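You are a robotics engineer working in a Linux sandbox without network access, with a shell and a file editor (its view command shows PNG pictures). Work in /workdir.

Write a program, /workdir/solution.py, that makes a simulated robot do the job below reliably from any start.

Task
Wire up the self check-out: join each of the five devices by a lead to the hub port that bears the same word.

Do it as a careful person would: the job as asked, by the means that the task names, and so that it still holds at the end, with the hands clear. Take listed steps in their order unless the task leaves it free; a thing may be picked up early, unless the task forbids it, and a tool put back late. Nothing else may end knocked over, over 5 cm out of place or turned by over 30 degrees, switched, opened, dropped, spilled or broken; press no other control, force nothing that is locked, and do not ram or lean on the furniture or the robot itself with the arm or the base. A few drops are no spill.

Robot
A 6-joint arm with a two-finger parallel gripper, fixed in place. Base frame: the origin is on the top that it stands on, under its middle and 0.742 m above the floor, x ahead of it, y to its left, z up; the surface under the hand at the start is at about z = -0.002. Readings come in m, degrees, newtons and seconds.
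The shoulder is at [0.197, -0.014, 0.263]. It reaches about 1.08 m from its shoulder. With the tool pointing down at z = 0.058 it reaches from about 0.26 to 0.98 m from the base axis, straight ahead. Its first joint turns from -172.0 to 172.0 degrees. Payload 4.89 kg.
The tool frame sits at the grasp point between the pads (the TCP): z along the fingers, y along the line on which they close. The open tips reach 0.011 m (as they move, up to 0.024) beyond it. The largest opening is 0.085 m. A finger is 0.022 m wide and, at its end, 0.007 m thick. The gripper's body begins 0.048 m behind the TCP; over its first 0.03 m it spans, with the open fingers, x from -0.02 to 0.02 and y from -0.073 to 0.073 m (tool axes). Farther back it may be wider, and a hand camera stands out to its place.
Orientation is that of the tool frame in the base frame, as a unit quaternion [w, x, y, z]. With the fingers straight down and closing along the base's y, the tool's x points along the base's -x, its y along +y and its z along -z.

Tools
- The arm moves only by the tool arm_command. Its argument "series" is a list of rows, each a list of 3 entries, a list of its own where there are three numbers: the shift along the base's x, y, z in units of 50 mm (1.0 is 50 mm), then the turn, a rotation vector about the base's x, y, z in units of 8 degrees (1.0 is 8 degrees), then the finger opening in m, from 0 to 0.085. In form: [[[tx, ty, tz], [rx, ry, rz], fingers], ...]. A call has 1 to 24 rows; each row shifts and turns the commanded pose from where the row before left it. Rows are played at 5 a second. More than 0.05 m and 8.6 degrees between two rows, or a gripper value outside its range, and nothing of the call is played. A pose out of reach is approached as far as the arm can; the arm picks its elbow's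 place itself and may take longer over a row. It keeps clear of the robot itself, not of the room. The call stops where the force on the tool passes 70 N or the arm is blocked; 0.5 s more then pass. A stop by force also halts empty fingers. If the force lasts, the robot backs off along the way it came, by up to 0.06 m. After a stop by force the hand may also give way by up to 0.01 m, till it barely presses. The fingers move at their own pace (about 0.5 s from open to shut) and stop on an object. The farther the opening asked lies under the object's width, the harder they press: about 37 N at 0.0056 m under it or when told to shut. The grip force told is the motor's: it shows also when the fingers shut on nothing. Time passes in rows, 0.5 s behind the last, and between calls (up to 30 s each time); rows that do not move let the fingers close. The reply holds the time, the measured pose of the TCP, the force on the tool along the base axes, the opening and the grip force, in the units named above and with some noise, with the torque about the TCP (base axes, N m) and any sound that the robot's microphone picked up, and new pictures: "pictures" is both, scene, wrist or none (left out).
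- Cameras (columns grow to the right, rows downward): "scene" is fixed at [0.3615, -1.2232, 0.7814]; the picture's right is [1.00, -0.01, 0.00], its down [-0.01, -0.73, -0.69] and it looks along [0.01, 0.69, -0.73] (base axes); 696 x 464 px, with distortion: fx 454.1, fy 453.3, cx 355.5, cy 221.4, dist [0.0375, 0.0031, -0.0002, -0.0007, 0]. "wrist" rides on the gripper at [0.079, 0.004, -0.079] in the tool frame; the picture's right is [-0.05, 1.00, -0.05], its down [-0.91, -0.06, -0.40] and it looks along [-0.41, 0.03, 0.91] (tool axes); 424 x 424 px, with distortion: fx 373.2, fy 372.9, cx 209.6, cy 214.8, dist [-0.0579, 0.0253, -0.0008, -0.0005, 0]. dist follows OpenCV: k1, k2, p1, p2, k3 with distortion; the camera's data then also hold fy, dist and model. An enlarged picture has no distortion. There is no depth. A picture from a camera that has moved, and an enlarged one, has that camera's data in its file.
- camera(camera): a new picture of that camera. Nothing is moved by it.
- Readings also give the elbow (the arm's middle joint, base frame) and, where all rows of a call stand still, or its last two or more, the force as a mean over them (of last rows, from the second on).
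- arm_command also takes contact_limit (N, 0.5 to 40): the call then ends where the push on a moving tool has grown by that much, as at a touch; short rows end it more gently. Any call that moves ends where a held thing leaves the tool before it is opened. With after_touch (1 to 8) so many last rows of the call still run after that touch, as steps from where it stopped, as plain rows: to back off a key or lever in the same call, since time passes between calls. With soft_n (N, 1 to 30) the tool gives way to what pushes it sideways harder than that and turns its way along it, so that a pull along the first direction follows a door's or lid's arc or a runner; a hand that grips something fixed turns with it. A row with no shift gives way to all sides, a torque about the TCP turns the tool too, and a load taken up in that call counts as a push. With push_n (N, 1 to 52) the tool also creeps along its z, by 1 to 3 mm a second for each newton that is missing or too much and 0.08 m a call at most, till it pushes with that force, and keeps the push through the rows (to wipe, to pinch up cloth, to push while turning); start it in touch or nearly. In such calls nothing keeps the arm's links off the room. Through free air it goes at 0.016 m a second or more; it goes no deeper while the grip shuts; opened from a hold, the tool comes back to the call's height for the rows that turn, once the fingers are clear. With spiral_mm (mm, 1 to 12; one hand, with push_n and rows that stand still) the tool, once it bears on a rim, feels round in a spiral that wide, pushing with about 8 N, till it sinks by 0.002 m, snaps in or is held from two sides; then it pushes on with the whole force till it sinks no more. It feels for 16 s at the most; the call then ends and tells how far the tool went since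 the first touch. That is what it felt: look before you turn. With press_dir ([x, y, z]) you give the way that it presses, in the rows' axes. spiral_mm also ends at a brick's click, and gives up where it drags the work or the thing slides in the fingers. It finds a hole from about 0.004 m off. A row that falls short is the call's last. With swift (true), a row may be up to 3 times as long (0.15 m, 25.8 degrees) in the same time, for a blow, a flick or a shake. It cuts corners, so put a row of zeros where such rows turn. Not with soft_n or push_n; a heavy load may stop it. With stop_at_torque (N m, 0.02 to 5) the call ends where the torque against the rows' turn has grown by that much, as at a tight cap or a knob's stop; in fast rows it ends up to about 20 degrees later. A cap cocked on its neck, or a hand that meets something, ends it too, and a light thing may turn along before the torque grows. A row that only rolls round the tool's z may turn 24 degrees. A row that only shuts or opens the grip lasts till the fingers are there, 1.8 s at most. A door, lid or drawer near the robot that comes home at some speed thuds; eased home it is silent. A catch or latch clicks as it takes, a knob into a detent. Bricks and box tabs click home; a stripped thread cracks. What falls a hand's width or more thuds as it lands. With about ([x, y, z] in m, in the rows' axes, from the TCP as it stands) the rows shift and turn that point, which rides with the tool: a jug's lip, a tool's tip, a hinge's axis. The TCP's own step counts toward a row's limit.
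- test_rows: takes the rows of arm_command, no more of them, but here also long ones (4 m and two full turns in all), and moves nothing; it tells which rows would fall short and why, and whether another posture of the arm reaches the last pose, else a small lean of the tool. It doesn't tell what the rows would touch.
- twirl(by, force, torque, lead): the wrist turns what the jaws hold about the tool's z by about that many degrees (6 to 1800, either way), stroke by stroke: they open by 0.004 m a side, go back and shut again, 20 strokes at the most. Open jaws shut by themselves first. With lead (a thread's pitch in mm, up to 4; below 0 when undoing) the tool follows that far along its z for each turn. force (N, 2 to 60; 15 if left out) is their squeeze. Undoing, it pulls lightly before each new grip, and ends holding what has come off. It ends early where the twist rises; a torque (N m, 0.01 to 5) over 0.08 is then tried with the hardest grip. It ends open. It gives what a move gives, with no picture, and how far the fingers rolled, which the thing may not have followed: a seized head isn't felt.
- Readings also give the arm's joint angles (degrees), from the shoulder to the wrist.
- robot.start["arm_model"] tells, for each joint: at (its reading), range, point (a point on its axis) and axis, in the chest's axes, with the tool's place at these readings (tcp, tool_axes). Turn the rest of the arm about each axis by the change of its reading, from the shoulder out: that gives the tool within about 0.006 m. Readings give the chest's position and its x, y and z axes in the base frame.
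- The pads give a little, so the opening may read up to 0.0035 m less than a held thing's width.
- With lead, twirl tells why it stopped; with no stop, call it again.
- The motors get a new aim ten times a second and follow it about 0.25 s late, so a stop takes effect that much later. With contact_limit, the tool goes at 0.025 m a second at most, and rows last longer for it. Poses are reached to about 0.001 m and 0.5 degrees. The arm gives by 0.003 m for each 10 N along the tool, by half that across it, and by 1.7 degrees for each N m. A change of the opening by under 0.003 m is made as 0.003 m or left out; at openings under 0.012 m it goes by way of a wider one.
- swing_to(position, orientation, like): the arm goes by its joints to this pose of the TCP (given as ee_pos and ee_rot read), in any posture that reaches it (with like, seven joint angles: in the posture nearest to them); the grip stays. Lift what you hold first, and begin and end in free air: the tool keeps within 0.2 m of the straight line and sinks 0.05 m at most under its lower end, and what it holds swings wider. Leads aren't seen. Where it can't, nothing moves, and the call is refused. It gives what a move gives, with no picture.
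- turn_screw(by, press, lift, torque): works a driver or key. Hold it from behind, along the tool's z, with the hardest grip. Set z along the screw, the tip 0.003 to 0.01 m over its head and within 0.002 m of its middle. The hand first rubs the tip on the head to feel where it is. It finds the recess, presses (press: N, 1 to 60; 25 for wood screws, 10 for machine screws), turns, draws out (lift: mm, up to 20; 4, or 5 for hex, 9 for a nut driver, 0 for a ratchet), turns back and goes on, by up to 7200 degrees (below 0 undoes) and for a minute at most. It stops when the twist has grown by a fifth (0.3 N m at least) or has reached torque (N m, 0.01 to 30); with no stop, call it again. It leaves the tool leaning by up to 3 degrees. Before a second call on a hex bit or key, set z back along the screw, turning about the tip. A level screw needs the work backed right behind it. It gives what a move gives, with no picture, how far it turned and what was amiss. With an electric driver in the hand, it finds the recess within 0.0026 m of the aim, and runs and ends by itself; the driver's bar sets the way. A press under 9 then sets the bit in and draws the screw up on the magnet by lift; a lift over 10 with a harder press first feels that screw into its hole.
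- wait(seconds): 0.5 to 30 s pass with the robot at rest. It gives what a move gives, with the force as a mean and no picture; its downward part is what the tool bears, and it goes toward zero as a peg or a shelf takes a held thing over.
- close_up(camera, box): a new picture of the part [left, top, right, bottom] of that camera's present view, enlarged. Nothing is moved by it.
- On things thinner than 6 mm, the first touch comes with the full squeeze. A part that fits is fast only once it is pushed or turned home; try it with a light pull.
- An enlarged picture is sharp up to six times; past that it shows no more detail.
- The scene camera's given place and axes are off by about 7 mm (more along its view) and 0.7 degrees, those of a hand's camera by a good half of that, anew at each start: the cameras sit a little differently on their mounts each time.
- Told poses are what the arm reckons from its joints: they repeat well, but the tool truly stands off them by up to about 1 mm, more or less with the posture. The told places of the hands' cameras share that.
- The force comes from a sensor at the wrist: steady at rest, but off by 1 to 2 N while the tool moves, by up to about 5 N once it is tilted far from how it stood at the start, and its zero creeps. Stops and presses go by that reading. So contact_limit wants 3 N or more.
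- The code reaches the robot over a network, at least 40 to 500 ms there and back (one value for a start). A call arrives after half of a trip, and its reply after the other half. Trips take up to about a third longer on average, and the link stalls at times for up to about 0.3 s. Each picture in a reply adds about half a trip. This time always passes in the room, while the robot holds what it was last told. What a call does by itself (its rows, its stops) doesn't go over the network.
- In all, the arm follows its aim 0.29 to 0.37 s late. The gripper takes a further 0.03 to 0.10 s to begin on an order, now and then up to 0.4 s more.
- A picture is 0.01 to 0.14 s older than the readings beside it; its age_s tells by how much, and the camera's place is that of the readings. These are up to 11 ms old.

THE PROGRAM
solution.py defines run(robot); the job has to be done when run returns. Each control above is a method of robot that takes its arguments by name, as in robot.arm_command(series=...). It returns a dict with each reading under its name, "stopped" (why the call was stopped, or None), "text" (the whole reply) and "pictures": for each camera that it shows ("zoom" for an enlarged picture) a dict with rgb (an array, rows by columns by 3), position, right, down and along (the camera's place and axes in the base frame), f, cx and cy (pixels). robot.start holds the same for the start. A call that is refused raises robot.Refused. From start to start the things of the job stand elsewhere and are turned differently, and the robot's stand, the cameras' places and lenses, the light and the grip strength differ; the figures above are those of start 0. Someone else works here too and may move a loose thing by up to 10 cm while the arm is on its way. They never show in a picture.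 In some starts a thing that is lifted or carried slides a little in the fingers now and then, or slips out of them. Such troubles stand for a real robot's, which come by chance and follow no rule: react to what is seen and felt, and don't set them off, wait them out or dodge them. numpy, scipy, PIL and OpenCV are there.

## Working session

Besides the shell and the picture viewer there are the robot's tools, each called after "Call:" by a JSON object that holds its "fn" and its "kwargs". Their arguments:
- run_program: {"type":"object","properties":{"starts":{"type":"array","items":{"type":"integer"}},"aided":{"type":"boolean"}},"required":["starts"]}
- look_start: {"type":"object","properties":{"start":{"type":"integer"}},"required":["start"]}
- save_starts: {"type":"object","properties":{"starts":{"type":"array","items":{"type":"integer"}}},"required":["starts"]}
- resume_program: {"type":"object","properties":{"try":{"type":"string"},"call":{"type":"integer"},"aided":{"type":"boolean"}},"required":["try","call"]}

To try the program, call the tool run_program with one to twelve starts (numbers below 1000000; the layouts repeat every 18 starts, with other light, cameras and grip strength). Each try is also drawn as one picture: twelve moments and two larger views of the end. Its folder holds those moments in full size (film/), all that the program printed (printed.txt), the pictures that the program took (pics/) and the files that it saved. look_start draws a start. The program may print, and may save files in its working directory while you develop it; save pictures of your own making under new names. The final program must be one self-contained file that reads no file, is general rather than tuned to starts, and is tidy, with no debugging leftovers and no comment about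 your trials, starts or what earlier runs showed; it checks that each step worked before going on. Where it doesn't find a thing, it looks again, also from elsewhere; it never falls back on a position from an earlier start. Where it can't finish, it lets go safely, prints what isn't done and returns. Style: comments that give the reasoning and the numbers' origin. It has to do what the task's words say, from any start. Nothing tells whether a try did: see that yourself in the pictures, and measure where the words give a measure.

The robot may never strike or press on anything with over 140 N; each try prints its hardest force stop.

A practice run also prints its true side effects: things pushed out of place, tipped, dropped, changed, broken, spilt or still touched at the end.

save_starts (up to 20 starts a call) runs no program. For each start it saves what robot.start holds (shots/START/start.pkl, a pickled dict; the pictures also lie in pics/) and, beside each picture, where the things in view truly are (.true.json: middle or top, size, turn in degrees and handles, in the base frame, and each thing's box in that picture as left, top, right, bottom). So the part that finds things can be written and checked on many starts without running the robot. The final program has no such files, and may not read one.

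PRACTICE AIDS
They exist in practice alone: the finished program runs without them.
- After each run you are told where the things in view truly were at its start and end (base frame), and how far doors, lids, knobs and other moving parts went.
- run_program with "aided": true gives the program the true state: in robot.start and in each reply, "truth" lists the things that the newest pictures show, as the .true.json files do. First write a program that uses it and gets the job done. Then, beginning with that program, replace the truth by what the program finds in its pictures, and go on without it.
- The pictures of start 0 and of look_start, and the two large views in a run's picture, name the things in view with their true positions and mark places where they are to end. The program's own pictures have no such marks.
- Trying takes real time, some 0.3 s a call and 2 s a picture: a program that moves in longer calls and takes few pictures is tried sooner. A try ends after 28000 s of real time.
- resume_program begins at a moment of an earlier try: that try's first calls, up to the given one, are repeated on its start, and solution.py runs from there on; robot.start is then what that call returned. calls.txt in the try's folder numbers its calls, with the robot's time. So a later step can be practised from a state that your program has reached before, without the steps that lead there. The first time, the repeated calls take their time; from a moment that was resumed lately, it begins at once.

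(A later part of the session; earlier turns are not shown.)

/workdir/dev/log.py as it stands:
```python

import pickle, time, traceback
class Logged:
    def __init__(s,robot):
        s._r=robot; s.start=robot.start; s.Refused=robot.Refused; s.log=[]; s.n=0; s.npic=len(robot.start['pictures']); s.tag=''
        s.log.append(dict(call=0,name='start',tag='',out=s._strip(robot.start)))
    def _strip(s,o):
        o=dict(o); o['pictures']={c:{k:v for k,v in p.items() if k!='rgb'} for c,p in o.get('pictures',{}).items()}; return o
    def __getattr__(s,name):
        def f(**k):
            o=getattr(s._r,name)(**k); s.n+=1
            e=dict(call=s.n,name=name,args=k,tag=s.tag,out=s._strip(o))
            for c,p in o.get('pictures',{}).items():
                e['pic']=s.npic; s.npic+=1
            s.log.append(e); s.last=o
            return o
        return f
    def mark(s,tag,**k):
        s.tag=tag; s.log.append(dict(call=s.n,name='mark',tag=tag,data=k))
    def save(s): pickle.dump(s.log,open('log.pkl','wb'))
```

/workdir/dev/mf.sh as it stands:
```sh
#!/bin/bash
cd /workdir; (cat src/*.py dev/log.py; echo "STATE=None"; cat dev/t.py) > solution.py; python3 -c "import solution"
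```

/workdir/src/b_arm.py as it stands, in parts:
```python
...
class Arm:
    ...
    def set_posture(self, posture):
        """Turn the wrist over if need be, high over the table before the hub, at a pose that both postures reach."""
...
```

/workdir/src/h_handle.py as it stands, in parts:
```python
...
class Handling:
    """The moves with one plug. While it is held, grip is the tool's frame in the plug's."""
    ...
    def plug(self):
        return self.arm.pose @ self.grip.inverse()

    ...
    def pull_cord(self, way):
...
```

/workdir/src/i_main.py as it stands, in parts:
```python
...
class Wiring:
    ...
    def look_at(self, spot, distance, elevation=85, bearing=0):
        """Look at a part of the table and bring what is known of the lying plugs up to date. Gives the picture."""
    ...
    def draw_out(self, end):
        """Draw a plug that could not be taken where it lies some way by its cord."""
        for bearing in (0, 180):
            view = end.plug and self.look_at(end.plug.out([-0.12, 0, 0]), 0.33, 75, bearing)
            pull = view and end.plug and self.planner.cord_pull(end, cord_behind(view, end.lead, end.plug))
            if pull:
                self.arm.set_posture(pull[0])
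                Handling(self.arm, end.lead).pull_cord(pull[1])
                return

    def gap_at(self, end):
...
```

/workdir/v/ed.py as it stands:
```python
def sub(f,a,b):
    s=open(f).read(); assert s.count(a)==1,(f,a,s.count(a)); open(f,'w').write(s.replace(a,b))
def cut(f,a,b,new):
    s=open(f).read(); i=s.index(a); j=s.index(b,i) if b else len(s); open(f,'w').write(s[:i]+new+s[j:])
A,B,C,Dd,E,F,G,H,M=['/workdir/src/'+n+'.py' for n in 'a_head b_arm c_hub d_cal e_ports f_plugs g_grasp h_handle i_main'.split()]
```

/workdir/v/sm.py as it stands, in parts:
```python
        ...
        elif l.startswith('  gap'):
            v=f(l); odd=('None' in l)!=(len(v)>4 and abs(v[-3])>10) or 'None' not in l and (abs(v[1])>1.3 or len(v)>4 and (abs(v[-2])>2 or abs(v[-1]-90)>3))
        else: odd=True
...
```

View /workdir/v/a.png

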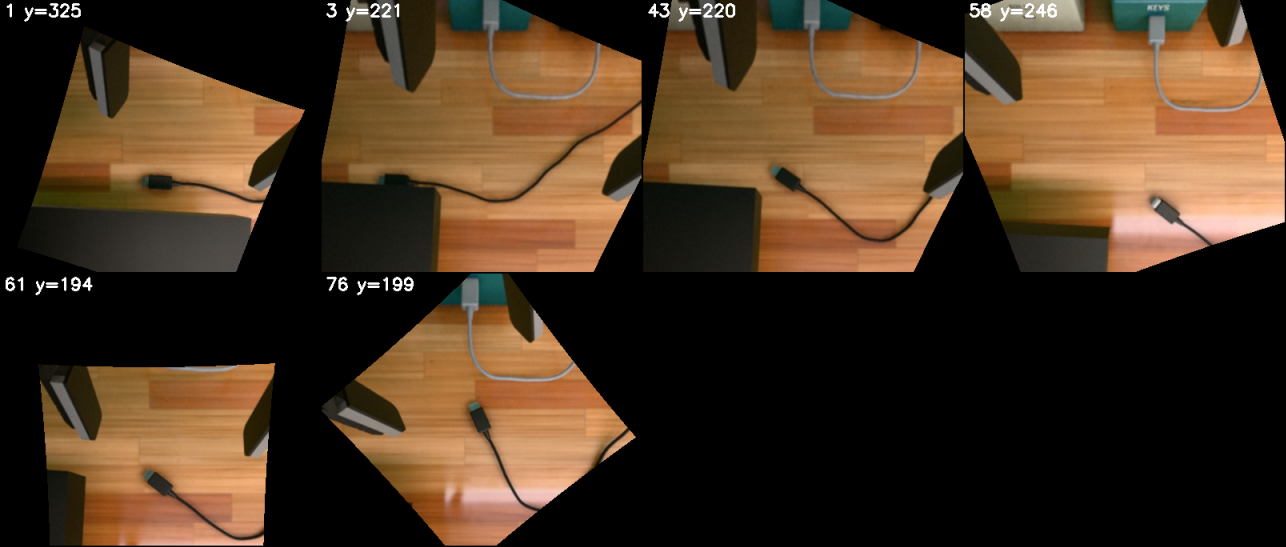

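```bash
cd /workdir && export OMP_NUM_THREADS=1 OPENBLAS_NUM_THREADS=1; python3 - <<'E'
exec(open('v/ed.py').read())
sub(M,'''                self.arm.set_posture(pull[0])
                Handling(self.arm, end.lead).pull_cord(pull[1])
                return
''','''                posture, way = pull
                spot, end.plug = end.plug.p + way[-1].p - way[1].p, None
                self.arm.set_posture(posture)
                Handling(self.arm, end.lead).pull_cord(way)
                self.look_at(spot, 0.33)
                return
''')
E
dev/mf.sh
```

```text
(no output)
```

Call:
{"fn": "run_program", "kwargs": {"starts": [54,39,40,81,46,47,48,50,51,41,44,32], "aided": true}}

```text
start 54: the program ran to its end; ended at 946 s after 575 calls; force stops 0; side effects: none; picture: runs/023_start54/film.png
truly, at the start (base frame, m): grey lead middle [0.33, -0.25, 0.001]; grey plug middle [0.395, -0.307, 0.004], turned -95.0 degrees; grey plug middle [0.392, -0.221, 0.004], turned -117.0 degrees; black lead middle [0.248, -0.232, 0.001]; black plug middle [0.327, -0.394, 0.004], turned -102.0 degrees; black plug middle [0.397, -0.094, 0.004], turned -88.0 degrees; yellow lead middle [0.33, -0.689, 0.001]; yellow plug middle [0.438, -0.431, 0.004], turned -58.0 degrees; yellow plug middle [0.489, -0.922, 0.004], turned -98.0 degrees; blue lead middle [0.349, -0.699, 0.002]; blue plug middle [0.347, -0.53, 0.004], turned -48.0 degrees; blue plug middle [0.49, -0.728, 0.004], turned -36.0 degrees; red lead middle [0.408, -0.613, 0.001]; red plug middle [0.434, -0.546, 0.004], turned -58.0 degrees; red plug middle [0.465, -0.594, 0.004], turned -25.0 degrees
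truly, at the end (base frame, m): grey lead middle [0.399, -0.298, 0.033]; grey plug middle [0.475, -0.344, 0.038], turned -78.0 degrees; grey plug middle [0.449, -0.226, 0.038], turned -78.0 degrees; black lead middle [0.346, -0.263, 0.012]; black plug middle [0.485, -0.39, 0.038], turned -79.0 degrees; black plug middle [0.42, -0.089, 0.037], turned -78.0 degrees; yellow lead middle [0.402, -0.664, 0.009]; yellow plug middle [0.497, -0.436, 0.037], turned -78.0 degrees; yellow plug middle [0.585, -0.846, 0.038], turned -78.0 degrees; blue lead middle [0.439, -0.627, 0.015]; blue plug middle [0.507, -0.482, 0.038], turned -78.0 degrees; blue plug middle [0.562, -0.731, 0.038], turned -77.0 degrees; red lead middle [0.471, -0.591, 0.034]; red plug middle [0.517, -0.528, 0.038], turned -78.0 degrees; red plug middle [0.539, -0.629, 0.038], turned -78.0 degrees
.......................................................................................................................................................................................................................................................................................................................................................................................................................................................................................................................................................................................................................................................................................................................................................................................................................................................................................................................................................................................................................................................................................................................................................................................................................................................................................................................................................................................................................................................................................................................................................................................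............................................................................................................................................................................................................................................................................................................................................................................................................................................................................................................................................................................................................................................................................................................................................................................................................................................................................................................................................................................................................

start 39: the program ran to its end; ended at 1117 s after 742 calls; force stops 0; side effects: none; picture: runs/023_start39/film.png
truly, at the start (base frame, m): grey lead middle [0.706, -0.464, -0.006]; grey plug middle [0.629, -0.464, -0.003], turned 121.0 degrees; grey plug middle [0.66, -0.518, -0.003], turned 99.0 degrees; black lead middle [0.715, -0.395, -0.006]; black plug middle [0.549, -0.464, -0.003], turned 150.0 degrees; black plug middle [0.807, -0.545, -0.003], turned 158.0 degrees; yellow lead middle [0.312, -0.27, -0.006]; yellow plug middle [0.495, -0.438, -0.002], turned 160.0 degrees; yellow plug middle [0.097, -0.332, -0.002], turned -172.0 degrees; blue lead middle [0.34, -0.263, -0.004]; blue plug middle [0.452, -0.37, -0.002], turned -172.0 degrees; blue plug middle [0.209, -0.363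, -0.002], turned 169.0 degrees; red lead middle [0.316, -0.324, -0.006]; red plug middle [0.364, -0.386, -0.003], turned -179.0 degrees; red plug middle [0.276, -0.382, -0.003], turned -170.0 degrees
truly, at the end (base frame, m): grey lead middle [0.619, -0.502, 0.024]; grey plug middle [0.548, -0.552, 0.031], turned 167.0 degrees; grey plug middle [0.663, -0.579, 0.032], turned 167.0 degrees; black lead middle [0.669, -0.471, 0.005]; black plug middle [0.501, -0.541, 0.031], turned 166.0 degrees; black plug middle [0.8, -0.611, 0.031], turned 168.0 degrees; yellow lead middle [0.273, -0.39, 0.011]; yellow plug middle [0.454, -0.532, 0.031], turned 167.0 degrees; yellow plug middle [0.045, -0.436, 0.032], turned 166.0 degrees; blue lead middle [0.308, -0.4, 0.008]; blue plug middle [0.407, -0.521, 0.032], turned 167.0 degrees; blue plug middle [0.159, -0.464, 0.032], turned 167.0 degrees; red lead middle [0.323, -0.441, 0.024]; red plug middle [0.36, -0.511, 0.032], turned 167.0 degrees; red plug middle [0.261, -0.487, 0.032], turned 167.0 degrees
..................................................................................................................................................................................................................................................................................................................................................................................................................................................................................................................................................................................................................................................................................................................................................................................................................................................................................................................................................................................................................................................................................................................................................................................................................................................................................................................................................................................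.................................................................................................................................................................................................................................................................................................................................................................................................................................................................................................................................................................................................................................................................................................................................................................................................................................................................................................................................................................................................................................................................................................................................................................................................................

start 40: the program ran to its end; ended at 781 s after 581 calls; force stops 0; side effects: none; picture: runs/023_start40/film.png
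truly, at the start (base frame, m): grey lead middle [0.744, -0.429, -0.006]; grey plug middle [0.659, -0.456, -0.003], turned 150.0 degrees; grey plug middle [0.75, -0.499, -0.003], turned 122.0 degrees; black lead middle [0.744, -0.295, -0.005]; black plug middle [0.551, -0.363, -0.003], turned 162.0 degrees; black plug middle [0.896, -0.424, -0.003], turned 174.0 degrees; yellow lead middle [0.408, -0.276, -0.006]; yellow plug middle [0.559, -0.43, -0.003], turned 158.0 degrees; yellow plug middle [0.147, -0.263, -0.003], turned 132.0 degrees; blue lead middle [0.298, -0.364, -0.006]; blue plug middle [0.434, -0.447, -0.003], turned -172.0 degrees; blue plug middle [0.223, -0.464, -0.003], turned -126.0 degrees; red lead middle [0.353, -0.353, -0.006]; red plug middle [0.402, -0.405, -0.003], turned 175.0 degrees; red plug middle [0.325, -0.414, -0.003], turned -152.0 degrees
truly, at the end (base frame, m): grey lead middle [0.672, -0.486, 0.024]; grey plug middle [0.602, -0.538, 0.03], turned 170.0 degrees; grey plug middle [0.722, -0.559, 0.031], turned 170.0 degrees; black lead middle [0.729, -0.451, 0.007]; black plug middle [0.556, -0.53, 0.032], turned 170.0 degrees; black plug middle [0.86, -0.583, 0.03], turned 170.0 degrees; yellow lead middle [0.345, -0.354, 0.002]; yellow plug middle [0.51, -0.524, 0.031], turned 170.0 degrees; yellow plug middle [0.096, -0.451, 0.03], turned 169.0 degrees; blue lead middle [0.362, -0.399, 0.007]; blue plug middle [0.464, -0.516, 0.03], turned 170.0 degrees; blue plug middle [0.212, -0.473, 0.03], turned 170.0 degrees; red lead middle [0.376, -0.442, 0.026]; red plug middle [0.418, -0.508, 0.031], turned 171.0 degrees; red plug middle [0.315, -0.489, 0.031], turned 170.0 degrees
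................................................................................................................................................................................................................................................................................................................................................................................................................................................................................................................................................................................................................................................................................................................................................................................................................................................................................................................................................................................................................................................................................................................................................................................................................................................................................................................................................................................................................................................................................................................................................................................................................................................................................................................................................................................................................................................................................................................................................................................................................................................................................................................................................................................................................................................................................................................................................................................................................................................................................................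...................................................................................................

start 81: the program ran to its end; ended at 1024 s after 594 calls; force stops 0; side effects: none; picture: runs/023_start81/film.png
truly, at the start (base frame, m): grey lead middle [0.218, -0.328, -0.004]; grey plug middle [0.289, -0.348, -0.001], turned -55.0 degrees; grey plug middle [0.266, -0.254, -0.001], turned -72.0 degrees; black lead middle [0.146, -0.224, -0.004]; black plug middle [0.214, -0.425, -0.001], turned -113.0 degrees; black plug middle [0.262, -0.085, -0.001], turned -124.0 degrees; yellow lead middle [0.092, -0.71, -0.004]; yellow plug middle [0.225, -0.503, 0.0], turned -89.0 degrees; yellow plug middle [0.244, -0.966, 0.0], turned -122.0 degrees; blue lead middle [0.085, -0.693, -0.004]; blue plug middle [0.176, -0.574, 0.0], turned -83.0 degrees; blue plug middle [0.186, -0.731, 0.0], turned -43.0 degrees; red lead middle [0.194, -0.649, -0.004]; red plug middle [0.252, -0.598, 0.0], turned -88.0 degrees; red plug middle [0.255, -0.696, 0.0], turned -88.0 degrees
truly, at the end (base frame, m): grey lead middle [0.224, -0.323, 0.026]; grey plug middle [0.29, -0.382, 0.033], turned -89.0 degrees; grey plug middle [0.287, -0.262, 0.033], turned -89.0 degrees; black lead middle [0.179, -0.281, 0.009]; black plug middle [0.291, -0.429, 0.033], turned -89.0 degrees; black plug middle [0.285, -0.122, 0.035], turned -89.0 degrees; yellow lead middle [0.157, -0.689, 0.006]; yellow plug middle [0.294, -0.477, 0.034], turned -89.0 degrees; yellow plug middle [0.301, -0.897, 0.034], turned -89.0 degrees; blue lead middle [0.2, -0.653, 0.011]; blue plug middle [0.295, -0.524, 0.034], turned -89.0 degrees; blue plug middle [0.3, -0.779, 0.034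], turned -89.0 degrees; red lead middle [0.238, -0.624, 0.03]; red plug middle [0.296, -0.572, 0.034], turned -89.0 degrees; red plug middle [0.297, -0.675, 0.034], turned -89.0 degrees
.....................................................................................................................................................................................................................................................................................................................................................................................................................................................................................................................................................................................................................................................................................................................................................................................................................................................................................................................................................................................................................................................................................................................................................................................................................................................................................................................................................................................................................................................................................................................................................................................................................................................................................................................................................................................................................................................................................................................................................................................................................................................................................................................................................................................................................................................................................................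..............................................................................................................................................................................................................................................................................................

start 46: the program ran to its end; ended at 842 s after 627 calls; force stops 0; side effects: none; picture: runs/023_start46/film.png
truly, at the start (base frame, m): grey lead middle [0.769, -0.269, -0.007]; grey plug middle [0.744, -0.356, -0.004], turned -171.0 degrees; grey plug middle [0.807, -0.313, -0.004], turned 168.0 degrees; black lead middle [0.701, -0.298, -0.006]; black plug middle [0.622, -0.43, -0.004], turned -114.0 degrees; black plug middle [0.917, -0.307, -0.004], turned -145.0 degrees; yellow lead middle [0.386, -0.234, -0.007]; yellow plug middle [0.59, -0.369, -0.003], turned 159.0 degrees; yellow plug middle [0.086, -0.329, -0.003], turned 133.0 degrees; blue lead middle [0.403, -0.268, -0.007]; blue plug middle [0.482, -0.342, -0.003], turned 127.0 degrees; blue plug middle [0.272, -0.378, -0.003], turned 174.0 degrees; red lead middle [0.398, -0.291, -0.007]; red plug middle [0.447, -0.335, -0.004], turned -176.0 degrees; red plug middle [0.367, -0.368, -0.004], turned -180.0 degrees
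truly, at the end (base frame, m): grey lead middle [0.699, -0.365, 0.024]; grey plug middle [0.64, -0.43, 0.03], turned -180.0 degrees; grey plug middle [0.762, -0.429, 0.03], turned -179.0 degrees; black lead middle [0.746, -0.317, 0.005]; black plug middle [0.593, -0.43, 0.029], turned -179.0 degrees; black plug middle [0.902, -0.428, 0.029], turned -180.0 degrees; yellow lead middle [0.341, -0.289, 0.001]; yellow plug middle [0.546, -0.431, 0.029], turned -179.0 degrees; yellow plug middle [0.127, -0.435, 0.029], turned -180.0 degrees; blue lead middle [0.367, -0.336, 0.007]; blue plug middle [0.5, -0.433, 0.029], turned -180.0 degrees; red lead middle [0.401, -0.375, 0.026]; red plug middle [0.453, -0.433, 0.03], turned -180.0 degrees; red plug middle [0.349, -0.433, 0.03], turned 180.0 degrees
.....................................................................................................................................................................................................................................................................................................................................................................................................................................................................................................................................................................................................................................................................................................................................................................................................................................................................................................................................................................................................................................................................................................................................................................................................................................................................................................................................................................................................................................................................................................................................................................................................................................................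..............................................................................................................................................................................................................................................................................................................................................................................................................................................................................................................................................................................................................................................................................................................................................................................................................................................................................................................................................

start 47: the program ran to its end; ended at 730 s after 572 calls; force stops 0; side effects: none; picture: runs/023_start47/film.png
truly, at the start (base frame, m): grey lead middle [0.184, -0.344, -0.001]; grey plug middle [0.265, -0.38, 0.002], turned -77.0 degrees; grey plug middle [0.228, -0.266, 0.002], turned -64.0 degrees; black lead middle [0.164, -0.276, -0.001]; black plug middle [0.297, -0.403, 0.002], turned -89.0 degrees; black plug middle [0.249, -0.202, 0.002], turned -142.0 degrees; yellow lead middle [0.149, -0.647, 0.0]; yellow plug middle [0.309, -0.517, 0.003], turned -113.0 degrees; yellow plug middle [0.236, -0.886, 0.003], turned -97.0 degrees; blue lead middle [0.187, -0.653, 0.001]; blue plug middle [0.228, -0.545, 0.003], turned -51.0 degrees; blue plug middle [0.343, -0.721, 0.003], turned -69.0 degrees; red lead middle [0.295, -0.622, -0.001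]; red plug middle [0.353, -0.589, 0.003], turned -99.0 degrees; red plug middle [0.36, -0.643, 0.003], turned -71.0 degrees
truly, at the end (base frame, m): grey lead middle [0.315, -0.319, 0.033]; grey plug middle [0.382, -0.377, 0.037], turned -89.0 degrees; grey plug middle [0.378, -0.259, 0.038], turned -89.0 degrees; black lead middle [0.269, -0.28, 0.011]; black plug middle [0.383, -0.426, 0.037], turned -89.0 degrees; black plug middle [0.376, -0.119, 0.036], turned -88.0 degrees; yellow lead middle [0.279, -0.656, 0.009]; yellow plug middle [0.386, -0.474, 0.037], turned -89.0 degrees; yellow plug middle [0.397, -0.894, 0.037], turned -89.0 degrees; blue lead middle [0.297, -0.638, 0.014]; blue plug middle [0.388, -0.522, 0.037], turned -88.0 degrees; blue plug middle [0.395, -0.776, 0.037], turned -89.0 degrees; red lead middle [0.331, -0.623, 0.033]; red plug middle [0.389, -0.57, 0.037], turned -88.0 degrees; red plug middle [0.391, -0.672, 0.038], turned -88.0 degrees
..........................................................................................................................................................................................................................................................................................................................................................................................................................................................................................................................................................................................................................................................................................................................................................................................................................................................................................................................................................................................................................................................................................................................................................................................................................................................................................................................................................................................................................................................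.........................................................................................................................................................................................................................................................................................................................................................................................................................................................................................................................................................................................................................................................................................................................................................................................................................................................................................................................................................................................................................................................................................................................................

start 48: the program ran to its end; ended at 850 s after 513 calls; force stops 0; side effects: none; picture: runs/023_start48/film.png
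truly, at the start (base frame, m): grey lead middle [0.201, -0.317, -0.001]; grey plug middle [0.281, -0.37, 0.001], turned -90.0 degrees; grey plug middle [0.251, -0.252, 0.001], turned -83.0 degrees; black lead middle [0.083, -0.293, -0.001]; black plug middle [0.222, -0.414, 0.001], turned -87.0 degrees; black plug middle [0.179, -0.143, 0.001], turned -83.0 degrees; yellow lead middle [0.172, -0.664, -0.001]; yellow plug middle [0.306, -0.42, 0.002], turned -60.0 degrees; yellow plug middle [0.271, -0.888, 0.002], turned -110.0 degrees; blue lead middle [0.248, -0.639, -0.001]; blue plug middle [0.352, -0.487, 0.002], turned -66.0 degrees; blue plug middle [0.335, -0.715, 0.002], turned -58.0 degrees; red lead middle [0.256, -0.632, -0.001]; red plug middle [0.326, -0.573, 0.002], turned -78.0 degrees; red plug middle [0.299, -0.702, 0.002], turned -109.0 degrees
truly, at the end (base frame, m): grey lead middle [0.298, -0.316, 0.029]; grey plug middle [0.366, -0.372, 0.037], turned -88.0 degrees; grey plug middle [0.359, -0.254, 0.036], turned -87.0 degrees; black lead middle [0.251, -0.276, 0.011]; black plug middle [0.369, -0.421, 0.036], turned -87.0 degrees; black plug middle [0.352, -0.115, 0.037], turned -86.0 degrees; yellow lead middle [0.246, -0.683, 0.007]; yellow plug middle [0.373, -0.469, 0.036], turned -86.0 degrees; yellow plug middle [0.396, -0.888, 0.036], turned -87.0 degrees; blue lead middle [0.285, -0.648, 0.013]; blue plug middle [0.376, -0.516, 0.036], turned -87.0 degrees; blue plug middle [0.39, -0.77, 0.036], turned -87.0 degrees; red lead middle [0.322, -0.618, 0.032]; red plug middle [0.379, -0.565, 0.036], turned -87.0 degrees; red plug middle [0.384, -0.666, 0.036], turned -87.0 degrees
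................................................................................................................................................................................................................................................................................................................................................................................................................................................................................................................................................................................................................................................................................................................................................................................................................................................................................................................................................................................................................................................................................................................................................................................................................................................................................................................................................................................................................................................................................................................................................................................................................................................................................................................................................................................................................................................................................................................................................................................................................................................................................................................................................................................................................................................................................................................................................................................................................................................................................................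...................................................................................................

start 50: the program ran to its end; ended at 903 s after 570 calls; force stops 0; side effects: none; picture: runs/023_start50/film.png
truly, at the start (base frame, m): grey lead middle [0.212, -0.368, 0.001]; grey plug middle [0.287, -0.412, 0.004], turned -78.0 degrees; grey plug middle [0.264, -0.299, 0.004], turned -79.0 degrees; black lead middle [0.137, -0.401, 0.001]; black plug middle [0.296, -0.496, 0.004], turned -36.0 degrees; black plug middle [0.174, -0.23, 0.004], turned -68.0 degrees; yellow lead middle [0.112, -0.707, 0.001]; yellow plug middle [0.142, -0.568, 0.005], turned -133.0 degrees; yellow plug middle [0.332, -0.885, 0.005], turned -95.0 degrees; blue lead middle [0.217, -0.669, 0.002]; blue plug middle [0.318, -0.55, 0.005], turned -93.0 degrees; blue plug middle [0.321, -0.805, 0.005], turned -102.0 degrees; red lead middle [0.221, -0.743, 0.002]; red plug middle [0.226, -0.658, 0.005], turned -35.0 degrees; red plug middle [0.279, -0.731, 0.005], turned -22.0 degrees
truly, at the end (base frame, m): grey lead middle [0.27, -0.361, 0.033]; grey plug middle [0.337, -0.418, 0.038], turned -86.0 degrees; grey plug middle [0.329, -0.296, 0.038], turned -86.0 degrees; black lead middle [0.221, -0.3, 0.013]; black plug middle [0.34, -0.464, 0.038], turned -87.0 degrees; black plug middle [0.321, -0.157, 0.038], turned -86.0 degrees; yellow lead middle [0.216, -0.735, 0.01]; yellow plug middle [0.345, -0.511, 0.038], turned -86.0 degrees; yellow plug middle [0.37, -0.93, 0.038], turned -86.0 degrees; blue lead middle [0.259, -0.69, 0.015]; blue plug middle [0.348, -0.557, 0.038], turned -87.0 degrees; blue plug middle [0.364, -0.812, 0.038], turned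 -87.0 degrees; red lead middle [0.297, -0.66, 0.033]; red plug middle [0.351, -0.603, 0.038], turned -86.0 degrees; red plug middle [0.356, -0.708, 0.038], turned -87.0 degrees
..............................................................................................................................................................................................................................................................................................................................................................................................................................................................................................................................................................................................................................................................................................................................................................................................................................................................................................................................................................................................................................................................................................................................................................................................................................................................................................................................................................................................................................................................................................................................................................................................................................................................................................................................................................................................................................................................................................................................................................................................................................................................................................................................................................................................................................................................................................................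.....................................................................................................................................................................................................................................................................................

start 51: the program ran to its end; ended at 907 s after 625 calls; force stops 0; side effects: none; picture: runs/023_start51/film.png
truly, at the start (base frame, m): grey lead middle [0.151, -0.372, -0.002]; grey plug middle [0.164, -0.45, -0.001], turned -124.0 degrees; grey plug middle [0.253, -0.345, -0.001], turned -84.0 degrees; black lead middle [0.176, -0.301, -0.001]; black plug middle [0.351, -0.434, -0.001], turned -95.0 degrees; black plug middle [0.208, -0.137, -0.001], turned -99.0 degrees; yellow lead middle [0.217, -0.696, -0.004]; yellow plug middle [0.326, -0.453, 0.0], turned -90.0 degrees; yellow plug middle [0.374, -0.871, 0.0], turned -86.0 degrees; blue lead middle [0.306, -0.675, -0.004]; blue plug middle [0.401, -0.558, 0.0], turned -88.0 degrees; blue plug middle [0.424, -0.77, 0.0], turned -80.0 degrees; red lead middle [0.298, -0.679, -0.004]; red plug middle [0.354, -0.646, 0.0], turned -112.0 degrees; red plug middle [0.355, -0.703, 0.0], turned -58.0 degrees
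truly, at the end (base frame, m): grey lead middle [0.305, -0.318, 0.028]; grey plug middle [0.38, -0.366, 0.035], turned -81.0 degrees; grey plug middle [0.36, -0.25, 0.035], turned -80.0 degrees; black lead middle [0.254, -0.291, 0.015]; black plug middle [0.388, -0.414, 0.035], turned -80.0 degrees; black plug middle [0.337, -0.112, 0.035], turned -81.0 degrees; yellow lead middle [0.303, -0.709, 0.006]; yellow plug middle [0.398, -0.462, 0.035], turned -80.0 degrees; yellow plug middle [0.467, -0.876, 0.035], turned -81.0 degrees; blue lead middle [0.33, -0.651, 0.011]; blue plug middle [0.405, -0.51, 0.035], turned -80.0 degrees; blue plug middle [0.448, -0.76, 0.035], turned -80.0 degrees; red lead middle [0.363, -0.617, 0.03]; red plug middle [0.414, -0.558, 0.035], turned -81.0 degrees; red plug middle [0.431, -0.657, 0.035], turned -81.0 degrees
............................................................................................................................................................................................................................................................................................................................................................................................................................................................................................................................................................................................................................................................................................................................................................................................................................................................................................................................................................................................................................................................................................................................................................................................................................................................................................................................................................................................................................................................................................................................................................................................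.......................................................................................................................................................................................................................................................................................................................................................................................................................................................................................................................................................................................................................................................................................................................................................................................................................................................................................................................................................................................................

start 41: the program ran to its end; ended at 846 s after 597 calls; force stops 0; side effects: none; picture: runs/023_start41/film.png
truly, at the start (base frame, m): grey lead middle [0.703, -0.315, -0.001]; grey plug middle [0.669, -0.386, -0.001], turned -159.0 degrees; grey plug middle [0.779, -0.367, 0.0], turned -160.0 degrees; black lead middle [0.779, -0.335, -0.004]; black plug middle [0.595, -0.411, -0.001], turned 164.0 degrees; black plug middle [0.894, -0.461, -0.001], turned 146.0 degrees; yellow lead middle [0.297, -0.202, -0.004]; yellow plug middle [0.496, -0.369, 0.0], turned 171.0 degrees; yellow plug middle [0.087, -0.297, 0.0], turned -153.0 degrees; blue lead middle [0.32, -0.249, -0.004]; blue plug middle [0.47, -0.348, 0.0], turned -171.0 degrees; blue plug middle [0.176, -0.332, 0.0], turned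 -172.0 degrees; red lead middle [0.309, -0.354, -0.004]; red plug middle [0.377, -0.398, 0.0], turned -156.0 degrees; red plug middle [0.293, -0.419, 0.0], turned -147.0 degrees
truly, at the end (base frame, m): grey lead middle [0.681, -0.4, 0.029]; grey plug middle [0.618, -0.462, 0.033], turned 177.0 degrees; grey plug middle [0.739, -0.467, 0.034], turned 178.0 degrees; black lead middle [0.725, -0.357, 0.008]; black plug middle [0.571, -0.46, 0.033], turned 178.0 degrees; black plug middle [0.879, -0.474, 0.034], turned 177.0 degrees; yellow lead middle [0.332, -0.303, 0.005]; yellow plug middle [0.524, -0.459, 0.033], turned 178.0 degrees; yellow plug middle [0.105, -0.44, 0.033], turned 178.0 degrees; blue lead middle [0.359, -0.354, 0.01]; blue plug middle [0.478, -0.457, 0.033], turned 177.0 degrees; blue plug middle [0.222, -0.447, 0.033], turned 178.0 degrees; red lead middle [0.381, -0.395, 0.029]; red plug middle [0.43, -0.456, 0.033], turned 178.0 degrees; red plug middle [0.327, -0.45, 0.033], turned 177.0 degrees
.........................................................................................................................................................................................................................................................................................................................................................................................................................................................................................................................................................................................................................................................................................................................................................................................................................................................................................................................................................................................................................................................................................................................................................................................................................................................................................................................................................................................................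..........................................................................................................................................................................................................................................................................................................................................................................................................................................................................................................................................................................................................................................................................................................................................................................................................................................................................................................................................................................................................................................................................................................................................................................................

start 44: the program ran to its end; ended at 1311 s after 779 calls; force stops 0; side effects: none; picture: runs/023_start44/film.png
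truly, at the start (base frame, m): grey lead middle [0.265, -0.335, -0.003]; grey plug middle [0.35, -0.366, 0.0], turned -99.0 degrees; grey plug middle [0.314, -0.285, 0.0], turned -86.0 degrees; black lead middle [0.231, -0.289, -0.003]; black plug middle [0.352, -0.433, 0.0], turned -86.0 degrees; black plug middle [0.329, -0.129, 0.0], turned -86.0 degrees; yellow lead middle [0.291, -0.736, -0.002]; yellow plug middle [0.383, -0.576, 0.001], turned -94.0 degrees; yellow plug middle [0.488, -0.932, 0.0], turned -99.0 degrees; blue lead middle [0.252, -0.686, -0.001]; blue plug middle [0.365, -0.548, 0.0], turned -81.0 degrees; blue plug middle [0.332, -0.792, 0.001], turned -68.0 degrees; red lead middle [0.373, -0.71, -0.003]; red plug middle [0.403, -0.635, 0.0], turned -57.0 degrees; red plug middle [0.443, -0.724, 0.0], turned -56.0 degrees
truly, at the end (base frame, m): grey lead middle [0.393, -0.343, 0.027]; grey plug middle [0.462, -0.398, 0.033], turned -87.0 degrees; grey plug middle [0.453, -0.276, 0.033], turned -85.0 degrees; black lead middle [0.346, -0.297, 0.008]; black plug middle [0.465, -0.444, 0.033], turned -86.0 degrees; black plug middle [0.444, -0.136, 0.033], turned -86.0 degrees; yellow lead middle [0.365, -0.724, 0.007]; yellow plug middle [0.469, -0.491, 0.034], turned -86.0 degrees; yellow plug middle [0.5, -0.91, 0.033], turned -85.0 degrees; blue lead middle [0.384, -0.669, 0.012]; blue plug middle [0.474, -0.536, 0.033], turned -86.0 degrees; blue plug middle [0.493, -0.791, 0.033], turned -86.0 degrees; red lead middle [0.423, -0.64, 0.027]; red plug middle [0.478, -0.583, 0.033], turned -85.0 degrees; red plug middle [0.484, -0.688, 0.033], turned -86.0 degrees
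................................................................................................................................................................................................................................................................................................................................................................................................................................................................................................................................................................................................................................................................................................................................................................................................................................................................................................................................................................................................................................................................................................................................................................................................................................................................................................................................................................................................................................................................................................................................................................................................................................................................................................................................................................................................................................................................................................................................................................................................................................................................................................................................................................................................................................................................................................................................................................................................................................................................................................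...................................................................................................

start 32: the program ran to its end; ended at 773 s after 553 calls; force stops 0; side effects: none; picture: runs/023_start32/film.png
truly, at the start (base frame, m): grey lead middle [0.212, -0.368, 0.001]; grey plug middle [0.287, -0.412, 0.004], turned -78.0 degrees; grey plug middle [0.264, -0.299, 0.004], turned -79.0 degrees; black lead middle [0.137, -0.401, 0.001]; black plug middle [0.296, -0.496, 0.004], turned -36.0 degrees; black plug middle [0.174, -0.23, 0.004], turned -68.0 degrees; yellow lead middle [0.112, -0.707, 0.001]; yellow plug middle [0.142, -0.568, 0.005], turned -133.0 degrees; yellow plug middle [0.332, -0.885, 0.005], turned -95.0 degrees; blue lead middle [0.217, -0.669, 0.002]; blue plug middle [0.318, -0.55, 0.005], turned -93.0 degrees; blue plug middle [0.321, -0.805, 0.005], turned -102.0 degrees; red lead middle [0.221, -0.743, 0.002]; red plug middle [0.226, -0.658, 0.005], turned -35.0 degrees; red plug middle [0.279, -0.731, 0.005], turned -22.0 degrees
truly, at the end (base frame, m): grey lead middle [0.27, -0.361, 0.033]; grey plug middle [0.337, -0.418, 0.038], turned -86.0 degrees; grey plug middle [0.329, -0.296, 0.038], turned -86.0 degrees; black lead middle [0.221, -0.3, 0.014]; black plug middle [0.34, -0.464, 0.038], turned -86.0 degrees; black plug middle [0.321, -0.157, 0.038], turned -86.0 degrees; yellow lead middle [0.215, -0.735, 0.01]; yellow plug middle [0.345, -0.511, 0.038], turned -86.0 degrees; yellow plug middle [0.37, -0.93, 0.038], turned -86.0 degrees; blue lead middle [0.26, -0.691, 0.015]; blue plug middle [0.348, -0.557, 0.038], turned -87.0 degrees; blue plug middle [0.364, -0.812, 0.038], turned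 -86.0 degrees; red lead middle [0.297, -0.66, 0.032]; red plug middle [0.351, -0.603, 0.038], turned -86.0 degrees; red plug middle [0.357, -0.708, 0.038], turned -87.0 degrees
..............................................................................................................................................................................................................................................................................................................................................................................................................................................................................................................................................................................................................................................................................................................................................................................................................................................................................................................................................................................................................................................................................................................................................................................................................................................................................................................................................................................................................................................................................................................................................................................................................................................................................................................................................................................................................................................................................................................................................................................................................................................................................................................................................................................................................................................................................................................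.....................................................................................................................................................................................................................................................................................
```

```bash
cd /workdir; sed -i 's/abs(v\[1\])>1.3 or/v[1]>1.3 or/' v/sm.py; python3 v/sm.py 023 24 | cut -c1-150
```

```text
### 32 L14 gf 37.7  9F 0> 0 2 1 6 7 5 8 3 4
OK
### 39 L3 gf 28.5  9> 9F 1 6 7 0 8> 8 5 4 5 3> 3 2
== [246] 6 red (25, 0) o3 post 1 at [-123. -47. 19.]
 push -14.4:4 -14.5:7 -14.4:13(-1,3) | yz [-0.1 -0.4]
== [441] 5 blue (25, 0) o3 post 1 at [-147. 42. 63.]
 took [-0.6 0.2 -0.1 -0.1 -0.1 0.1] w 15.4/15.4 gf 29.2 moved [ 0.1 -0.6 3. -0.2]
 hand [-0. -0. 0. 0. -0. 0.] q 0.09 w 15.7 T [-0.3 -0.3 -3.9] y0 t90
 push -12.2:2 -12.2:9 | yz [0.4 0. ]
 hand [ 0. 0. 0.1 -0. -0.1 0. ] q 0.12 w 15.7 T [-0. 0.6 -3.8] y1 t90
 push -12.2:3 -12.2:7 -12.1:11 -12.1:16 | yz [0.2 0.2]
 hand [ 0. -0. 0. 0. -0. 0.] q 0.10 w 15.4 T [-0.1 0.8 -3.1] y0 t90
 push -11.2:6 -10.8:9 | yz [-0.3 2.7]
 hand [-0. -0. 0. -0. 0. -0.] q 0.15 w 15.4 T [ 0.2 0.6 -3.2] y-0 t92
 push -12.2:2 -12.2:7 -12.2:11 | yz [ 0.1 -2.4]
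 hand [-0. -0. 0. -0. -0. -0.] q 0.23 w 15.4 T [-0.2 0.7 -3. ] y0 t93
 push -12.2:1 -12.3:7 -12.2:11 -12.2:14 | yz [0.5 0.1]
 hand [ 0. -0. 0. -0. -0. -0.] q 0.28 w 15.4 T [ 0.3 0.6 -3.2] y-0 t93
 push -12.1:5 -12.3:11 | yz [-0.1 -0.3]
 hand [ 0. -0. 0. -0. -0. 0.] q 0.24 w 15.4 T [ 0.5 0.4 -3. ] y0 t93
 push -12.1:4 -12.1:10 | yz [ 1.2 -1.1]
 hand [ 0. -0. 0. 0. -0. -0.] q 0.24 w 15.4 T [-0. 0.2 -3.1] y0 t93
 push -12.1:6 -12.0:11 | yz [-1.6 0.7]
 hand [ 0. -0. 0. -0. 0. 0.] q 0.24 w 15.4 T [-0.2 0.8 -2.8] y-1 t93
 push -12.3:2 -12.3:8 -12.3:10 -12.3:14 -12.2:17 -12.2:24(-2,4) | yz [-0.1 -0.7]
the blue lead at the hub: the plug does not go into its port
OK
### 40 L4 gf 31.6  0F 9> 9 2 1 7 5 6 4 3 8
== [485] 3 black (25, 0) o3 post 1 at [-132. -76. -49.]
 hand [ 0. -0.1 0. 0. -0. -0. ] q 0.30 w 16.8 T [-0.6 -0.4 0.8] y-0 t86
OK
### 41 L5 gf 31.3  9> 9 1 6 7 3 2 8> 8 0> 0 4> 4 5
OK
### 44 L8 gf 42.9  9> 9> 9F 9> 9F 1 7 8 0 2 3 5 6 4> 4
== [156] 9 yellow (10, 0) o3 post 1 at [-98. 87. 35.] FIX
 push -10.6:4 -10.7:7 -10.7:12(4,1) | yz [-0.4 -1.3]
 push -11.4:2 -11.4:7 -11.4:9 -11.5:14(3,0) | yz [-0.7 0.2]
 push -11.3:3 -11.3:7 -11.3:9 | yz [-0.9 1.7]
 push -11.0:1 -10.6:5 -10.6:8 -10.6:11 | yz [-0.2 -1.1]
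 push -11.2:2 -11.2:6 -11.2:10 -11.2:13(4,1) | yz [-0.1 0.3]
 push -11.3:3 -11.3:8 -11.4:9 -11.4:13(3,0) | yz [-0.2 -0.3]
 push -11.2:3 -11.3:6 -11.2:10 -11.3:13(3,0) | yz [1.5 0.2]
 push -11.5:3 -11.3:7 -11.3:9 | yz [-1.9 -0.1]
 push -11.4:3 -11.4:7 -11.5:9 -11.4:14(3,1) -11.4:16 -11.4:20 | yz [-0.7 0.3]
the yellow lead at its device: the plug does not go into its port
== [412] 1 grey (25, 0) o3 post 1 at [-139. 1. 0.]
 hand [-0.4 -0.1 1.4 0. -4.9 0. ] q 0.86 w 16.8 T [-0.3 0.1 -0.3] y0 t92
== [704] 4 yellow (0, 26, 0, 0) o3 post 1 at [-13. -76. -7.] -> [-40. -16. 0.]
 took [ 0.1 0.1 0.3 0.3 0.2 -0.3] w 6.5/14.9 gf 41.7 moved [-0.2 -0. 3. 0.2]
OK
### 46 L10 gf 37.7  7 5 6 8 0 4 9 3> 3> 1 1 3> 3 2 1
== [427] 3 black (35, 12, 0, -15) o6 post 1 at [-9. 42. 57.] -> [-40. 82. 25.]
the black lead at the hub: the fingers shut on nothing
== [442] 3 black (25, 12, -15, -15) o9 post 1 at [-8. 43. 59.] -> [-40. 83. 25.]
the black lead at the hub: the fingers shut on nothing
== [456] 1 grey (25, 0) o3 post 1 at [-114. 52. -6.]
the grey lead at its device: a finger came down on something
== [469] 1 grey (10, 0) o9 post 1 at [-114. 55. -4.]
the grey lead at its device: a finger came down on something
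== [485] 3 black (20, 26, 0, 0) o3 post 1 at [-9. 45. 52.] -> [-40. 85. 25.]
 took [ 0.1 -0.3 -0.2 0.1 -0.2 0.1] w 2.9/16.9 gf 37.9 moved [-0. 0.1 0. -0. ]
OK
### 47 L11 gf 30.6  1 0> 0 6 7 8 4 5 9 3> 3 2
== [121] 1 grey (20, 0) o3 post 1 at [-153. 3. 24.]
 hand [-0.1 -0.5 1.4 -0. -4. 0.2] q 0.89 w 17.2 T [ 0. 0.3 -1. ] y0 t90
 push -8.6:4 -8.6:9 -8.7:12 | yz [-0.6 0. ]
 hand [-0. 0.1 0.2 -0. -0.7 -0. ] q 0.85 w 17.2 T [-0. 0.1 -1.3] y-0 t86
 push -8.8:3 -8.7:8 -8.7:12 -8.7:16 | yz [ 0.1 -0.2]
 hand [ 0. -0. -0. -0. 0. -0.] q 0.88 w 17.2 T [ 0.2 0.7 -1. ] y0 t85
 push -8.0:4(1,5) -7.5:5(2,6) -5.4:2(-2,-11) -4.8:15(4,10) -4.5:17(0,3) -3.9:21 -3.9:23(2,3) -3.7:29 -1.3:25 -1.2:30 -0.8:32 0.7:33 1.7:34 3.7:34 | yz
== [476] 3 black (0, 26, 0, 0) o3 post 1 at [-86. 26. 4.] -> [-40. 6. 25.]
 took [-0. 0.1 0.1 0.1 -0.1 -0.1] w 7.6/17.5 gf 30.4 moved [-0. -0.2 0. -0.4]
OK
### 48 L12 gf 26.7  1 0> 0 2 6 7 5 8 4 3 9
== [170] 0 black (0, 10) o3 post 1 at [ -73. -184. -34.]
 hand [ 0. 0.1 -0. 0. 0. 0. ] q 0.35 w 17.2 T [-0.6 0.5 1.6] y-1 t81
OK
### 50 L14 gf 24.7  9F 0> 0 2 1 6 7 8 4 3 5
OK
### 51 L15 gf 35.4  9F 0> 0 2 1 5 6 7 8 3> 4 3
== [234] 0 black (-25, 0, -8, 0) o6 post 1 at [-132. -8. -19.] -> [-40. 72. 0.]
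 took [ 0.1 0.2 -0.6 0.3 -0.1 -0. ] w 18.5/17.7 gf 35.0 moved [-0.1 0.3 -0. 0.8]
== [522] 3 black (40, 26, 0, 0) o3 post 1 at [-46. -19. -26.] -> [-70. 21. -25.]
 took [ 0.2 -0.4 -2.2 0.1 0.3 0.1] w 2.9/17.7 gf 34.1 moved [-0.1 0.2 0. -0.1]
OK
### 54 L0 gf 38.6  9> 9F 1 6 7 5 8 3 2 4 1 0
== [201] 1 grey (25, 0) o3 post 1 at [-59. 7. -39.]
 push -8.9:3 -8.0:5 -7.4:11 -7.4:12 -5.3:13 -5.2:16 -5.1:21 | yz [-0.5 0.6]
the grey lead at its device: something holds the plug back
== [276] 7 red (25, 0) o3 post 1 at [-17. 18. 2.]
 took [ 0.2 -0.3 -0.2 0. 0. -0.3] w 11.8/11.2 gf 39.7 moved [0. 0.3 0. 0.5]
 gap 0 1.1 T [-0.9 -0.2 -0.6] y-0 t94
OK
### 81 L9 gf 32.7  2 1 7 8 3 4 5 6 9 0> 0
== [503] 0 black (5, 6) o3 post -1 at [ -45. -206. -40.]
 hand [ 0. -0.2 0. -0. 0. 0. ] q 0.41 w 17.3 T [-2.4 -0.3 4.1] y-0 t76
 push -5.9:2 -5.8:9 -5.8:15 | yz [-0.2 -0.1]
 hand [-0.6 -0.1 -0.5 0. 0.6 0. ] q 0.45 w 17.3 T [-1.5 -0.1 3.8] y0 t76
 push -5.7:3(1,-3) -4.6:4 -4.5:9 -4.5:14 -4.5:23 -3.4:22 -3.2:25 -2.3:29 -1.2:29 0.3:30 1.9:27 4.1:29(0,-4) | yz [ 0.3 -1.7]
 PRESS HOME
OK
```

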